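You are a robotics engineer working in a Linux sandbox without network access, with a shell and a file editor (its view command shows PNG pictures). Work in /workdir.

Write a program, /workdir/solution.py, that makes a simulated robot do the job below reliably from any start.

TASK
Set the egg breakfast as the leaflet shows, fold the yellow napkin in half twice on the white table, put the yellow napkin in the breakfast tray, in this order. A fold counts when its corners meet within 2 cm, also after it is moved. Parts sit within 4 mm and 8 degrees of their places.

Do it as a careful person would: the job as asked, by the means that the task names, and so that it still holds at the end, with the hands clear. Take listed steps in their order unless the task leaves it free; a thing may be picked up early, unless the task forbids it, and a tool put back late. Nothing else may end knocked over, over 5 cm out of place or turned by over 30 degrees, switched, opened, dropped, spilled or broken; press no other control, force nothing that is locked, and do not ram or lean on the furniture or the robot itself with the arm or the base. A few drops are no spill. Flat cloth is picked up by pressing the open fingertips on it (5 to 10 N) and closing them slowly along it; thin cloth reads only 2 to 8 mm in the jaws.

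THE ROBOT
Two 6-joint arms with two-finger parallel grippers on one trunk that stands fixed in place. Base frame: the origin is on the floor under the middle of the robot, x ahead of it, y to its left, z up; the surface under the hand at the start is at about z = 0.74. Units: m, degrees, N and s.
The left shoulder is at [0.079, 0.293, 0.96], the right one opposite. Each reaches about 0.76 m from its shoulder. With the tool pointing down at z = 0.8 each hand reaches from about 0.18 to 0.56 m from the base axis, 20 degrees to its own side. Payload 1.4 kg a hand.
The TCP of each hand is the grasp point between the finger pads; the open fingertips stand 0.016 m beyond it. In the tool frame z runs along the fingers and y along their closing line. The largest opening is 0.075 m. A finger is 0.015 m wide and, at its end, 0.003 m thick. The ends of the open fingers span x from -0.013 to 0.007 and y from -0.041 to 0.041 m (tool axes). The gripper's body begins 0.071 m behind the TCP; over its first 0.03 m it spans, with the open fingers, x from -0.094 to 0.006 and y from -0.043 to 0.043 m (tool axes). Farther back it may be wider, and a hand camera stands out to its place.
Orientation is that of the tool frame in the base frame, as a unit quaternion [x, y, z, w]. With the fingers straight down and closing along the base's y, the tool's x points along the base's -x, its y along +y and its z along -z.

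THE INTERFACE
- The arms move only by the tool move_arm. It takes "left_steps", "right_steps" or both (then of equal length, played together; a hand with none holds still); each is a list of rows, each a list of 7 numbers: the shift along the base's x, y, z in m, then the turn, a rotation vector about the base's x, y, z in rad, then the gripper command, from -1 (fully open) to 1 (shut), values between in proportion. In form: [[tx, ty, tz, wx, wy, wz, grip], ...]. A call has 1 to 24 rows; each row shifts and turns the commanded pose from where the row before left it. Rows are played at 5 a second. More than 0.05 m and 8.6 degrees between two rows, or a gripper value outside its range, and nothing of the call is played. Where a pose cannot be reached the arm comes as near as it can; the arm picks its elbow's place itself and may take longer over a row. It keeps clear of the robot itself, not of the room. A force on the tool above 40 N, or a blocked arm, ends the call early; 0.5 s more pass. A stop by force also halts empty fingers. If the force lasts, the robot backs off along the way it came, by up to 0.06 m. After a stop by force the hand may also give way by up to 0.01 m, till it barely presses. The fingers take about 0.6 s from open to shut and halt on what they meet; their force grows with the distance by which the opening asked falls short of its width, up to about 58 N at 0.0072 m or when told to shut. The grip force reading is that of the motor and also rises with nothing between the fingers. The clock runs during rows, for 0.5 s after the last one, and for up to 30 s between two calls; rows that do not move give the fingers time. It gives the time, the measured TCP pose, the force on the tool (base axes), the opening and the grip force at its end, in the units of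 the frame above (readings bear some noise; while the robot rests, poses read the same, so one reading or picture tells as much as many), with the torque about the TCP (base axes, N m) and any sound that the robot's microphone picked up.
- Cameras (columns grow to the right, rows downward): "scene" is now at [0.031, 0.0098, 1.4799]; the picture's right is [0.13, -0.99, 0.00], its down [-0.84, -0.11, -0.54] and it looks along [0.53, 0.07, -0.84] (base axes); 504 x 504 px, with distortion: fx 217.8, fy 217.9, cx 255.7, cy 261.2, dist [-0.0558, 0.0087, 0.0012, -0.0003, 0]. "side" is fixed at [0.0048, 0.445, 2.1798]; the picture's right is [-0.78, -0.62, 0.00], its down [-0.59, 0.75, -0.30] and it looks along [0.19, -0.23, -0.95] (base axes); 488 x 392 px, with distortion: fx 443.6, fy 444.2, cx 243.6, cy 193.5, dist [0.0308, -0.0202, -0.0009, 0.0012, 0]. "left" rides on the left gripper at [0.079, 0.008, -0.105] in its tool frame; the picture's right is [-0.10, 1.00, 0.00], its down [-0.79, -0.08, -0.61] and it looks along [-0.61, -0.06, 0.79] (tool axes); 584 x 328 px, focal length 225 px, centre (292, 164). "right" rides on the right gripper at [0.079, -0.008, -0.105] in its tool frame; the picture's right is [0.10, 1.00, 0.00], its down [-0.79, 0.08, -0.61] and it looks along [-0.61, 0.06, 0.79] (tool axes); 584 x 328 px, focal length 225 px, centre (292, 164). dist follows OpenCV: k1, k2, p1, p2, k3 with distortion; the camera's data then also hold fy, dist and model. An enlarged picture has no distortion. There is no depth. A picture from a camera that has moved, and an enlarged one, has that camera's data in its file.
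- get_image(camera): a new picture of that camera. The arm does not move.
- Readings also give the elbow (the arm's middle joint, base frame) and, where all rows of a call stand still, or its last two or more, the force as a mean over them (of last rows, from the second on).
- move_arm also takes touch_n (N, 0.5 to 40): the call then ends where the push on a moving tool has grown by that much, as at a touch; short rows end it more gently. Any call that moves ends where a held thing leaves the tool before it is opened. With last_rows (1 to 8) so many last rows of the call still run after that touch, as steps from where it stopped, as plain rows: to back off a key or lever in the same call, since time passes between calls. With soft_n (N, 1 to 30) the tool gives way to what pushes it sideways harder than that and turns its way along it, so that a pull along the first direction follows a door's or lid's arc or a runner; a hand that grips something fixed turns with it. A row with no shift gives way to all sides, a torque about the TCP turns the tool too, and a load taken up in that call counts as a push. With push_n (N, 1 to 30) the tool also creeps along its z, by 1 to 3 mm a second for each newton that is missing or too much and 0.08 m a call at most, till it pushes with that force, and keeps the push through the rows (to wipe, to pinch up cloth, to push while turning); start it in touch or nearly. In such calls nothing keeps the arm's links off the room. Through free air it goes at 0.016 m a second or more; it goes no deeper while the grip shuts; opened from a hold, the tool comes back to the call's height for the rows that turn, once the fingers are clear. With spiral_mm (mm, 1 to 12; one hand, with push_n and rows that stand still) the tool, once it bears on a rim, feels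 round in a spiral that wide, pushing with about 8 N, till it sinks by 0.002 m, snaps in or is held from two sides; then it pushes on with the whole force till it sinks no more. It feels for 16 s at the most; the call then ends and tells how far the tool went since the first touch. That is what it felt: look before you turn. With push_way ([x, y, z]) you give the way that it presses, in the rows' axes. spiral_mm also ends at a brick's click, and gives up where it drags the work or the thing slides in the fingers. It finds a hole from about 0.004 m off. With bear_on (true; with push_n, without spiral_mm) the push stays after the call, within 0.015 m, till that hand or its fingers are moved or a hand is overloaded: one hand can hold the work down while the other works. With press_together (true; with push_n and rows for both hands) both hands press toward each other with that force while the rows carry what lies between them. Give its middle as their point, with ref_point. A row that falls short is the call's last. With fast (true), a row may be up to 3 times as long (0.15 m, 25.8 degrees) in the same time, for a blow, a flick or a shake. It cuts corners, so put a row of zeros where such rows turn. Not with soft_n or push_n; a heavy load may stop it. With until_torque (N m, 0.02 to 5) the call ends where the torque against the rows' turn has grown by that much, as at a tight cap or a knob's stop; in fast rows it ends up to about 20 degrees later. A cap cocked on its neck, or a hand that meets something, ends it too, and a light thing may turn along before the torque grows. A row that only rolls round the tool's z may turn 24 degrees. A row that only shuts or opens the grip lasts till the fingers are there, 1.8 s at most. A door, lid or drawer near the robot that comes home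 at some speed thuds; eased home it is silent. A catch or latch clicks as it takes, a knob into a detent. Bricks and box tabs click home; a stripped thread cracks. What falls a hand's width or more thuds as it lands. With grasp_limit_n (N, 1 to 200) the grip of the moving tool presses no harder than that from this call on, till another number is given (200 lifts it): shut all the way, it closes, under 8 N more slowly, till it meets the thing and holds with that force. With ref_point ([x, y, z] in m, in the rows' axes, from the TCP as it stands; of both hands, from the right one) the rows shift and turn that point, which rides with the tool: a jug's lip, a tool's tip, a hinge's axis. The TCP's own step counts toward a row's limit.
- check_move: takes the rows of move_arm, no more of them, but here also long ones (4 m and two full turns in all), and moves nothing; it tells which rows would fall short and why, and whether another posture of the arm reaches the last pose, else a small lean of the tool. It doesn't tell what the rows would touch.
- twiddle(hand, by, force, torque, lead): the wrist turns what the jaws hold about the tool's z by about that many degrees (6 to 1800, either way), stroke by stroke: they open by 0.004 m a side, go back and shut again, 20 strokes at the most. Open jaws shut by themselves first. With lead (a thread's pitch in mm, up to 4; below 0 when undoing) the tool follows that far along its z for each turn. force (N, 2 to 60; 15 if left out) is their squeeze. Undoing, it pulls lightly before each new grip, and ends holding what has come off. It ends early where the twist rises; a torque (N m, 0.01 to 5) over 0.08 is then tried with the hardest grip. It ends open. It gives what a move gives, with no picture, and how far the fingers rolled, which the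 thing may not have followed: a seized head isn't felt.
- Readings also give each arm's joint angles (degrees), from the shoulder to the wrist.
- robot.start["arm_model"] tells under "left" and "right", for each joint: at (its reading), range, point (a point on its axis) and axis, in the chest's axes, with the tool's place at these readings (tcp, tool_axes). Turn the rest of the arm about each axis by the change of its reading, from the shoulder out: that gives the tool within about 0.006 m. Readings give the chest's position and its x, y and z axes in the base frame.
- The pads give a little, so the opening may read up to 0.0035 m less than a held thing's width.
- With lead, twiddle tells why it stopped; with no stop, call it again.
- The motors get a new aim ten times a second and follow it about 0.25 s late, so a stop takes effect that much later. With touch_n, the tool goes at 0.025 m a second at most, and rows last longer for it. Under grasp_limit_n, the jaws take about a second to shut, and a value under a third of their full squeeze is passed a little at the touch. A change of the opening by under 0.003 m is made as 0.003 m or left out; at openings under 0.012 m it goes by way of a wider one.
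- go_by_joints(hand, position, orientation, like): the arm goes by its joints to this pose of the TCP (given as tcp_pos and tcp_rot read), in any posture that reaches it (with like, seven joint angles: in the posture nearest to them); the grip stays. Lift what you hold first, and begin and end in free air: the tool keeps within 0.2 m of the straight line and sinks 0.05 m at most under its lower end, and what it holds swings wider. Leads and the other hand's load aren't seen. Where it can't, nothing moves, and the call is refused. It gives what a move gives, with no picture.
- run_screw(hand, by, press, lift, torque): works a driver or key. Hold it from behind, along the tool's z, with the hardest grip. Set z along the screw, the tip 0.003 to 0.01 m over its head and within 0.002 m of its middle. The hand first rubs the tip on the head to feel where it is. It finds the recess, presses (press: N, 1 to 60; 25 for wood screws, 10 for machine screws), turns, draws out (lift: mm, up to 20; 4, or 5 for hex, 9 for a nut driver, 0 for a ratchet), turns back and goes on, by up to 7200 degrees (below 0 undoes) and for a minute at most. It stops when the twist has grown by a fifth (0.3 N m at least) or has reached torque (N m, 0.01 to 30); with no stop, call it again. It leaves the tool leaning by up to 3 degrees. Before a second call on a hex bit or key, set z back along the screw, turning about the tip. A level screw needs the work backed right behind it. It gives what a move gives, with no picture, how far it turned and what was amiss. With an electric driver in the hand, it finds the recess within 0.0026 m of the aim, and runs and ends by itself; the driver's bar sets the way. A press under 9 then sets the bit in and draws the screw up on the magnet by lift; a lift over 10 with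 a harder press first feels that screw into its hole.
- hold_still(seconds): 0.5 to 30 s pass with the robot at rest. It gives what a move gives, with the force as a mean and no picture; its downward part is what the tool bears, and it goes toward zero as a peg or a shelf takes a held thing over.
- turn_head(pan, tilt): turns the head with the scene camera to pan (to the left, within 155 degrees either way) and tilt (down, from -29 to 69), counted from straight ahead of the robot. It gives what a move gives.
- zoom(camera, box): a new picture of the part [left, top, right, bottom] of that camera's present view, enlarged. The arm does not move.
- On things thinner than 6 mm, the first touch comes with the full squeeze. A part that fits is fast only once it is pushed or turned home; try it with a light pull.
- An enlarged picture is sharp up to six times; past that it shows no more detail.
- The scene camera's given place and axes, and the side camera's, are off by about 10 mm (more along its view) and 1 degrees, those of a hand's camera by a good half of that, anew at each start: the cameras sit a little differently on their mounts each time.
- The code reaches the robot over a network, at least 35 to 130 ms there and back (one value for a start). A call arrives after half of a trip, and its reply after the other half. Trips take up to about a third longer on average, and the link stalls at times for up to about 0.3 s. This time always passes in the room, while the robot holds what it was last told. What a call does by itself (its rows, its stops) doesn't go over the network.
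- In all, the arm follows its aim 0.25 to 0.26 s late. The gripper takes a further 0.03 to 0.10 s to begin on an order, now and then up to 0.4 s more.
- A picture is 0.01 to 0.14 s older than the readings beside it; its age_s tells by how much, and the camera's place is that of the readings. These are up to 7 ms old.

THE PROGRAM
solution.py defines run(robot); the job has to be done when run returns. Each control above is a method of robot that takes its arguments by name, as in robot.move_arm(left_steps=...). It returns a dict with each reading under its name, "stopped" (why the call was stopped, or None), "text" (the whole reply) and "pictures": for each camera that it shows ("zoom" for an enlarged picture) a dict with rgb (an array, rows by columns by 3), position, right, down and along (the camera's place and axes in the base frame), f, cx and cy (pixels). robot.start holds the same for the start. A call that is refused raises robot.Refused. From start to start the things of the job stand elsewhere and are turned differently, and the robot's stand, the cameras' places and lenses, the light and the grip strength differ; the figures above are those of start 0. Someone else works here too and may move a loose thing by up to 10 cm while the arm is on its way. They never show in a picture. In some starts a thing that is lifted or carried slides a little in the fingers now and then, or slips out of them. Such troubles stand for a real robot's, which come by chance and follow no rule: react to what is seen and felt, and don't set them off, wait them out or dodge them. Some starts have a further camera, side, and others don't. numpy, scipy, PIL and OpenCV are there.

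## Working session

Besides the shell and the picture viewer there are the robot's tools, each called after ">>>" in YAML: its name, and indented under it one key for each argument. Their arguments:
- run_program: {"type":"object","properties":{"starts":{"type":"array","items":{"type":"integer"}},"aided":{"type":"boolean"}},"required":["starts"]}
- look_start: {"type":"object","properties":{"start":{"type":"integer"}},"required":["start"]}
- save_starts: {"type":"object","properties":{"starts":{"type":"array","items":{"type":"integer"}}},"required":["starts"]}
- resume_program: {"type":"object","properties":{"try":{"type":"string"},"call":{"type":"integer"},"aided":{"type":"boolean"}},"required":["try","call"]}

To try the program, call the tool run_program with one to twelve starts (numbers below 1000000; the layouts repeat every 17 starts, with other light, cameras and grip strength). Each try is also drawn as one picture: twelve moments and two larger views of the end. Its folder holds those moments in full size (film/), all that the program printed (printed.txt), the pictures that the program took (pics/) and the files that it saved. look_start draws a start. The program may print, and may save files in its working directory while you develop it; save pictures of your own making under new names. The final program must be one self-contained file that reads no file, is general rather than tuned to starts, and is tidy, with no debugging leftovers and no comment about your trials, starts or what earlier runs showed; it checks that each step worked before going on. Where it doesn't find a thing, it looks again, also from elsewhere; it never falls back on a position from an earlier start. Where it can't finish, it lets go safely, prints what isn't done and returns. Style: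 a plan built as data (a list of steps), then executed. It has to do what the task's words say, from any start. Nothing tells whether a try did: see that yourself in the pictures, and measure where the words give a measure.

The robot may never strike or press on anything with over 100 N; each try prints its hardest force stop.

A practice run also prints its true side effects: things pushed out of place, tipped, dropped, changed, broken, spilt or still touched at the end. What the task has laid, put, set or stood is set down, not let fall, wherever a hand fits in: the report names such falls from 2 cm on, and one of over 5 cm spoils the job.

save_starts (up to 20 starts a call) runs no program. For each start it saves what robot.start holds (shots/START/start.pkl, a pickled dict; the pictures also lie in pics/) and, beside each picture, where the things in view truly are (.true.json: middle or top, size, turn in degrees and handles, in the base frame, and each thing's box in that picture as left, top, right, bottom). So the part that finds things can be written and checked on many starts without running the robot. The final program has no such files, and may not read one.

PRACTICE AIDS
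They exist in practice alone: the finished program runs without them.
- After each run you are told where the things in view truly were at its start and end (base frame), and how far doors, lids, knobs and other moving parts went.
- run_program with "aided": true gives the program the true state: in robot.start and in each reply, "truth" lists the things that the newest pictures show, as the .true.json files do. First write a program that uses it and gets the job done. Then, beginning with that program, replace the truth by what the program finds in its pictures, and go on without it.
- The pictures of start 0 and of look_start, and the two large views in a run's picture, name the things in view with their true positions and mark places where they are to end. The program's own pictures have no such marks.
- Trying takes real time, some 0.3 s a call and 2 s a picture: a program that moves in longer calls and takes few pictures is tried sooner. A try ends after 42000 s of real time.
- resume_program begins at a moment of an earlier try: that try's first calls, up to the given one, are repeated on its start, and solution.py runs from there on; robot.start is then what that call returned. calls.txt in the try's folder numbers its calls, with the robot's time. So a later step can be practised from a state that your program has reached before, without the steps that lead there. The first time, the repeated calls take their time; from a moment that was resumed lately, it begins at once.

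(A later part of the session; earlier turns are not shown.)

```bash
cd /workdir && ls src tmp | head -150 && wc -l src/p*.py && cat build.sh
```

```text
src:
dev.py
e1.py
e10.py
e11.py
e12.py
e13.py
e14.py
e15.py
e16.py
e17.py
e18.py
e19.py
e2.py
e20.py
e21.py
e22.py
e3.py
e4.py
e5.py
e6.py
e7.py
e8.py
e9.py
exp_base.py
kin.py
off.py
p1_math.py
p2_vision.py
p3_shapes.py
p4_robot.py
p5_belief.py
p6_find.py
p7_cell.py
p8_parts.py
vis0.py
x_cloth.py
x_cone.py
x_f2.py
x_f3.py
x_face.py
x_flap.py
x_fold.py
x_parts.py
x_two.py

tmp:
a.py
a.txt
b.py
b.txt
bat.py
bat2.py
bat3.py
c.py
cal.pkl
cal1.py
cal2.py
cal3.py
cal4.py
cal_68.pkl
cal_69.pkl
cal_70.pkl
cal_72.pkl
cal_76.pkl
cal_77.pkl
cal_78.pkl
cal_79.pkl
cal_81.pkl
cal_82.pkl
cal_83.pkl
cal_84.pkl
calx.pkl
close.pkl
cor.py
cup.png
d8.py
data.pkl
egg.png
ext.py
ext2.py
f16.txt
f4.txt
fake.py
fake2.py
fakep.py
feas.py
feas2.py
feas3.py
fine.py
fing.pkl
fing.py
g.py
g2.py
g3.py
geo.py
guard.pkl
guard.py
guard2.py
guard3.py
h.py
ih.py
jl.pkl
jl.py
jl2.py
jl3.py
jl4.py
jl5.py
jl6.py
jl7.py
k.py
kp.py
lab.py
late.py
lg.sh
log.pkl
log.txt
lp.sh
m.png
m1.png
m2.png
mv.py
n.png
o0.txt
o1.txt
pl.py
plt.py
pv.py
pz.py
s1.py
s2.py
s3.py
s4.py
sf.py
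sf2.py
shaker.png
sp.py
sv.py
sv2.py
tab.py
tb.pkl
tb.py
tb2.py
tf.py
tg.py
th.py
traypics.pkl
tw.py
v.py
ws.py
  135 src/p1_math.py
  249 src/p2_vision.py
  255 src/p3_shapes.py
  275 src/p4_robot.py
  101 src/p5_belief.py
   67 src/p6_find.py
  126 src/p7_cell.py
  399 src/p8_parts.py
 1607 total
#!/bin/bash
cd /workdir
if [ -z "$1" ]; then cat src/p[0-9]*.py > solution.py; else cat src/p[0-9]*.py src/dev.py "$@" > solution.py; fi
python3 - <<'P'
import ast,collections
t=ast.parse(open('solution.py').read()); n=collections.Counter()
for s in t.body:
    if isinstance(s,(ast.FunctionDef,ast.ClassDef)): n[s.name]+=1
    elif isinstance(s,ast.Assign):
        for x in s.targets:
            for y in ast.walk(x):
                if isinstance(y,ast.Name) and isinstance(y.ctx,ast.Store): n[y.id]+=1
print('duplicates:',[k for k,v in n.items() if v>1])
P
wc -l solution.py
```

```bash
cd /workdir && cat src/p1*.py src/p2*.py
```

```text
"""Sets the egg breakfast, folds the napkin twice and lays it in the tray.

Everything is found by fitting the outlines of known shapes to camera pictures.  Poses are 4 x 4
matrices in the base frame; lengths are metres and angles radians, unless a name says degrees.
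"""
import cv2
import numpy as np
from scipy.ndimage import maximum_filter, uniform_filter1d
from scipy.spatial.transform import Rotation

MM = 1e-3
DEG = np.pi / 180
TABLE = 0.74
X, Y, Z = np.eye(3)


class Trouble(Exception):
    """A step didn't go as planned."""


# ---------------------------------------------------------------- geometry

def unit(v):
    v = np.asarray(v, float)
    return v / (np.linalg.norm(v, axis=-1, keepdims=True) + 1e-12)


def norm(v):
    return float(np.linalg.norm(v))


def wrap(angle):
    return (angle + np.pi) % (2 * np.pi) - np.pi


def heading(v):
    return float(np.arctan2(v[1], v[0]))


def level(angle):
    """The level direction with that heading."""
    return np.array([np.cos(angle), np.sin(angle), 0])


def between(a, b):
    """The rotation vector that turns one direction into another."""
    axis = np.cross(a, b)
    return unit(axis) * np.arctan2(norm(axis), a @ b)


def rot(vector):
    return cv2.Rodrigues(np.asarray(vector, float))[0]


def rotvec(matrix):
    return Rotation.from_matrix(matrix[:3, :3]).as_rotvec()


def pose(position=(0, 0, 0), rotation=None):
    T = np.eye(4)
    T[:3, 3] = position
    if rotation is not None:
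        T[:3, :3] = rotation
    return T


def inv(T):
    return pose(-T[:3, :3].T @ T[:3, 3], T[:3, :3].T)


def apply(T, points):
    return np.asarray(points) @ T[:3, :3].T + T[:3, 3]


def shifted(T, by):
    return pose(T[:3, 3] + by, T[:3, :3])


def nudge(x, pivot):
    """The motion that turns by x[3:] about the pivot and then shifts by x[:3]."""
    R = rot(x[3:])
    return pose(pivot + x[:3] - R @ pivot, R)


def motion(T, pivot):
    """The inverse of nudge."""
    return np.r_[apply(T, pivot) - pivot, rotvec(T)]


def blend(A, B, share):
    return nudge(share * motion(B @ inv(A), A[:3, 3]), A[:3, 3]) @ A


def spread(shift, turn, frame=np.eye(3)):
    """The covariance of a pose from its standard deviations along and about the axes of a frame."""
    axes = np.kron(np.eye(2), frame[:3, :3]) * np.r_[np.ones(3) * shift, np.ones(3) * turn]
    return axes @ axes.T


def pointing(yaw, tilt=0.0, lean=0.0):
    """A tool rotation: fingers down, tipped towards the heading yaw by tilt and to its left by lean."""
    return rot(yaw * Z) @ rot(lean * X) @ rot(-tilt * Y) @ np.diag([-1.0, 1.0, -1.0])


def segment(a, b, n):
    """Points along a straight edge, each with the step to the next."""
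    a, b = np.asarray(a, float), np.asarray(b, float)
    return np.c_[a + (np.arange(n)[:, None] + 0.5) / n * (b - a), np.tile((b - a) / n, (n, 1))]


def circle(centre, radius, n):
    """Points and steps round a level circle, anticlockwise."""
    a = np.arange(n) * 2 * np.pi / n
    c, s = np.cos(a), np.sin(a)
    return np.c_[centre + radius * np.c_[c, s, 0 * a], a[1] * radius * np.c_[-s, c, 0 * a]]


def backwards(edges):
    return edges * [1, 1, 1, -1, -1, -1]


def box(x0, x1, y0, y1, z0=TABLE, z1=TABLE):
    return np.array([[x, y, z] for x in (x0, x1) for y in (y0, y1) for z in (z0, z1)])


def outside(points, low, high):
    """The signed distances of points from a box."""
    d = np.maximum(low - points, points - high)
    return np.linalg.norm(np.maximum(d, 0), axis=-1) + np.minimum(d.max(-1), 0)


def lattice(first, second):
    """All sums of a row of one array and a row of another."""
    return (np.asarray(first)[:, None] + second).reshape(-1, 3)


# ---------------------------------------------------------------- pictures and outline fitting

class Picture:
    """An undistorted picture.  Its channels are log brightness, log red/blue and log red/green."""

    def __init__(self, data):
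        self.rgb = data['rgb']
        self.size = np.array(self.rgb.shape[1::-1])
        self.pose = self.placed(data)
        self.f, self.centre = data['f'], np.array([data['cx'], data['cy']]) - 0.5
        log = np.log(cv2.GaussianBlur(self.rgb.astype(np.float32), (0, 0), 0.7) + 12)
        self.channels = np.dstack([log.mean(2), log[..., 0] - log[..., 2], log[..., 0] - log[..., 1]])
        self.blocked, self.blurred = np.zeros(self.rgb.shape[:2], np.uint8), {}

    @staticmethod
    def placed(data):
        """The camera's pose as the robot gives it."""
        axes = np.array([data['right'], data['down'], data['along']]).T
        return pose(data['position'], Rotation.from_matrix(axes).as_matrix())

    @property
    def eye(self):
        return self.pose[:3, 3]

    def depth(self, points):
        return (points - self.eye) @ self.pose[:3, 2]

    def project(self, points):
        C = (points - self.eye) @ self.pose[:3, :3]
        return C[..., :2] / np.maximum(C[..., 2:], 1e-3) * self.f + self.centre

    def onto(self, pixels, z):
        """Where the pixels' rays meet the level plane at height z."""
        flat = (np.asarray(pixels, float) - self.centre) / self.f
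        rays = flat @ self.pose[:3, :2].T + self.pose[:3, 2]
        return self.eye + rays * ((z - self.eye[2]) / rays[..., 2:])

    def scale(self, point):
        """Pixels to the metre at a point."""
        return self.f / max(float(self.depth(point)), 0.08)

    def slopes(self, blur):
        """The steps of the channels to the right and downwards, at a scale of so many pixels."""
        blur = 0.8 * 1.4 ** round(np.log(max(blur / 0.8, 1)) / np.log(1.4))
        if blur not in self.blurred:
            smooth = cv2.GaussianBlur(self.channels, (0, 0), np.sqrt(blur ** 2 - 0.49))
            self.blurred[blur] = [np.gradient(smooth, axis=axis) * np.float32(blur / 0.8) for axis in (1, 0)]
        return self.blurred[blur]

    def white(self):
        """The channels of the white table, which is most of what is bright at its height."""
        pixels = self.project(lattice(np.arange(0.3, 0.66, 0.01)[:, None] * X + TABLE * Z,
                                      np.arange(-0.7, 0.3, 0.01)[:, None] * Y))
        values = sample(self.channels, pixels[None, self.shows(pixels)])[0]
        values = values[values[:, 1] <= np.percentile(values[:, 1], 20) + 0.3]
        return np.median(values[values[:, 0] >= np.median(values[:, 0])], axis=0)

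    def shows(self, pixels, border=3):
        inside = ((pixels > border) & (pixels < self.size - 1 - border)).all(-1)
        at = np.clip(pixels, 0, self.size - 1).astype(int)
        return inside & (self.blocked[at[..., 1], at[..., 0]] == 0)

    def block(self, points, grow=2):
        """Rules out the part of the picture that a convex body covers."""
        points = points[self.depth(points) > 0.01]
        if len(points) > 2:
            hull = cv2.convexHull(np.clip(self.project(points), -3e4, 3e4).astype(np.int32))
            cv2.fillConvexPoly(self.blocked, hull, 1)
            cv2.polylines(self.blocked, [hull], True, 1, 2 * int(grow) + 1)


def sample(image, pixels):
    pixels = pixels.astype(np.float32)
    return cv2.remap(image, pixels[..., 0], pixels[..., 1], cv2.INTER_LINEAR, borderMode=cv2.BORDER_REPLICATE)


# Edges run so that the body is on their left as the camera sees it.  An edge detector gets the steps
# of the channels across an edge, from the body outwards, and tells how much each looks like its edge.

def any_edge(step):
    return (step[..., 0] / 0.035) ** 2 + (step[..., 1] / 0.03) ** 2


def lit_edge(step):
    return (np.minimum(step[..., 0], -0.3 * step[..., 0]) / 0.03) ** 2


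def dark_edge(step):
    return (np.maximum(step[..., 0], 0) / 0.08) ** 2


def gated(step, colour_change):
    """Edges count as far as the colour changes across them in the expected way."""
    return np.clip(5 * uniform_filter1d(colour_change, 5, axis=-1), 0, 1) ** 2 * any_edge(step)


def wood_edge(step):
    return gated(step, (0.17 * step[..., 1] - step[..., 2]) / 0.11)


def blue_edge(step):
    return gated(step, step[..., 1] / 0.3)


def golden_edge(step):
    return gated(step, -np.minimum(step[..., 0], step[..., 1]) / 0.3)


# A tint is a pixel's channels less those of the white table.

def redness(tint):
    return tint[..., 2] - 0.17 * tint[..., 1]


def is_blue(tint):
    return tint[..., 1] < -0.2


def is_brown(tint):
    return (tint[..., 1] > 0.35) & (redness(tint) > 0.14)


def is_golden(tint):
    return (tint[..., 1] > 0.25) & (np.abs(redness(tint) - 0.07) < 0.06)


def is_wood(tint):
    return (tint[..., 1] > 0.3) & (redness(tint) > 0.05)


def is_dark(tint):
    return (np.abs(tint[..., 1] - 0.15) < 0.45) & (tint[..., 0] < -0.9)


def is_pale(tint):
    return (np.abs(tint[..., 1] - 0.08) < 0.18) & (tint[..., 0] > -0.7)


def is_ivory(tint):
    return (np.abs(tint[..., 1] - 0.1) < 0.12) & (tint[..., 0] > -0.65)


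class Edges:
    """Model edges laid over one picture, with the edge strength found along each one's normal."""

    def __init__(self, picture, T, edges, detector, reach):
        points = apply(T, edges[:, :3])
        pixels = picture.project(points)
        seen = picture.shows(pixels) & (picture.depth(points) > 0.02)
        self.picture, self.points, self.pixels = picture, points[seen], pixels[seen]
        self.count = int(seen.sum())
        if self.count:
            step = 10 * (picture.project(self.points + 0.1 * edges[seen, 3:] @ T[:3, :3].T) - self.pixels)
            along, self.share = unit(step), np.minimum(np.linalg.norm(step, axis=1) / 5, 1)
            self.normal = np.c_[-along[:, 1], along[:, 0]]
            stops = np.arange(-reach - 0.5, reach + 1)
            across = self.pixels[:, None] + stops[:, None] * self.normal[:, None]
            values = sum(sample(picture.channels, across + k * along[:, None]) for k in (-1.5, 0, 1.5)) / 3
            self.offsets = stops[1:] - 0.5
            self.strength = detector(np.diff(values, axis=1)) * picture.shows(across[:, 1:], 1)

    def pull(self, x, pivot, width):
        """Normal equations that draw the edges, moved by x, to the picture's edges nearby."""
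        picture, points = self.picture, apply(nudge(x, pivot), self.points)
        pixels = picture.project(points)
        offset = ((pixels - self.pixels) * self.normal).sum(1)
        weights = self.strength * np.exp(-0.5 * ((self.offsets - offset[:, None]) / width) ** 2)
        total = weights.sum(1)
        miss = weights @ self.offsets / (total + 1e-12) - offset
        trust = self.share * total / (total + 1) / (1 + (2 * miss / width) ** 2)
        inward = -((pixels - picture.centre) * self.normal).sum(1)
        gradient = np.c_[picture.f * self.normal, inward] @ picture.pose[:3, :3].T / picture.depth(points)[:, None]
        J = np.c_[gradient, np.cross(points - pivot - x[:3], gradient)]
        return J.T @ (J * trust[:, None]), J.T @ (trust * miss), trust.sum()


class Fit:
    """A shape's pose, refined from T by its edges in some pictures.

    The covariance is that of a motion about the pivot.  The search starts from the motion x, `within` so many
    metres of the model's edges.  support is the share of the visible model edges that the pictures bear out.
    """

    def __init__(self, shape, pictures, T, covariance, within, pivot=None, x=np.zeros(6)):
        self.pivot = T[:3, 3] if pivot is None else pivot
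        prior = np.linalg.inv(covariance)
        self.information, self.support, self.count = np.zeros((6, 6)), 0.0, 0
        scales = [p.scale(T[:3, 3]) for p in pictures]
        width = within / 2
        while True:
            widths = [max(width * scale, 1.2) for scale in scales]
            now = nudge(x, self.pivot) @ T
            sets = [(Edges(p, now, edges, detector, int(2.5 * w + 2)), w) for p, w in zip(pictures, widths)
                    for edges, detector in shape.edges(apply(inv(now), p.eye), p.f)]
            sets = [(edges, w) for edges, w in sets if edges.count]
            if not sets:
                break
            start, pivot_now = x.copy(), self.pivot + x[:3]
            for _ in range(5):
                pulls = [(edges.pull(x - start, pivot_now, w), 1 / w ** 2) for edges, w in sets]
                self.information = sum(p[0] * weight for p, weight in pulls)
                drive = sum(p[1] * weight for p, weight in pulls)
                x = x + np.linalg.solve(self.information + prior, drive - prior @ x)
            self.count = sum(edges.share.sum() for edges, _ in sets)
            self.support = sum(p[2] for p, _ in pulls) / self.count
            if max(widths) <= 1.2:
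                break
            width /= 2
        self.x, self.pose = x, nudge(x, self.pivot) @ T
        self.covariance = np.linalg.inv(self.information + prior)
        self.strain = float(x @ prior @ x)


def match(picture, shape, T, shifts, grain, sides=1):
    """How far a picture bears out a shape's outline at T, for each of some shifts that lie a grain apart.

    The outline is divided into `sides` by its direction, and the weakest of them count most.
    """
    right, down = picture.slopes(0.55 * grain * picture.scale(T[:3, 3]))
    score, seen, whole = np.zeros((len(shifts), sides)), np.zeros((len(shifts), sides)), np.full(sides, 1e-9)
    for edges, detector in shape.edges(apply(inv(T), picture.eye), picture.f):
        edges = edges[::1 + len(edges) // 48]
        if len(edges):
            points = apply(T, edges[:, :3])
            step = picture.project(points + edges[:, 3:] @ T[:3, :3].T) - picture.project(points)
            side = (np.arctan2(step[:, 1], step[:, 0]) / (2 * np.pi) * sides % sides).astype(int) % sides
            weight = np.linalg.norm(step, axis=1)[:, None] * np.eye(sides)[side]
            cos, sin = unit(step).T[..., None].astype(np.float32)
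            pixels = picture.project(points + shifts[:, None])
            dx, dy, shown = sample(right, pixels), sample(down, pixels), picture.shows(pixels)
            across, along = detector(cos * dy - sin * dx), any_edge(cos * dx + sin * dy)
            score += (shown * across / (across + 6 * along + 0.5)) @ weight
            seen, whole = seen + shown @ weight, whole + weight.sum(0)
    shares = np.sqrt(whole) / np.sqrt(whole).sum()
    return 1 / (1 / (score / np.maximum(seen, (0.6 if sides == 1 else 0.9) * whole) + 0.1) @ shares) - 0.1


def seek(picture, shape, T, doubt, pivot, reach, ways=(X, Y), turns=np.zeros((1, 3))):
    """Fits a shape from the best of some poses round T: turned about the pivot, and shifted by up to the reach."""
    grain = max(reach / 8, 1.5 / picture.scale(pivot))
    steps = np.arange(-int(reach / grain), int(reach / grain) + 1)[:, None] * grain
    shifts, starts, scores = lattice(steps * ways[0], steps * ways[1]), [], []
    for turn in turns:
        motions = np.c_[shifts, np.tile(turn, (len(shifts), 1))]
        strain = (motions @ np.linalg.inv(doubt) * motions).sum(1)
        scores.append(match(picture, shape, nudge(np.r_[0, 0, 0, turn], pivot) @ T, shifts, grain) - strain / 300)
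        starts.append(motions)
    return Fit(shape, [picture], T, doubt, 2 * grain, pivot, np.vstack(starts)[np.argmax(scores)])
```

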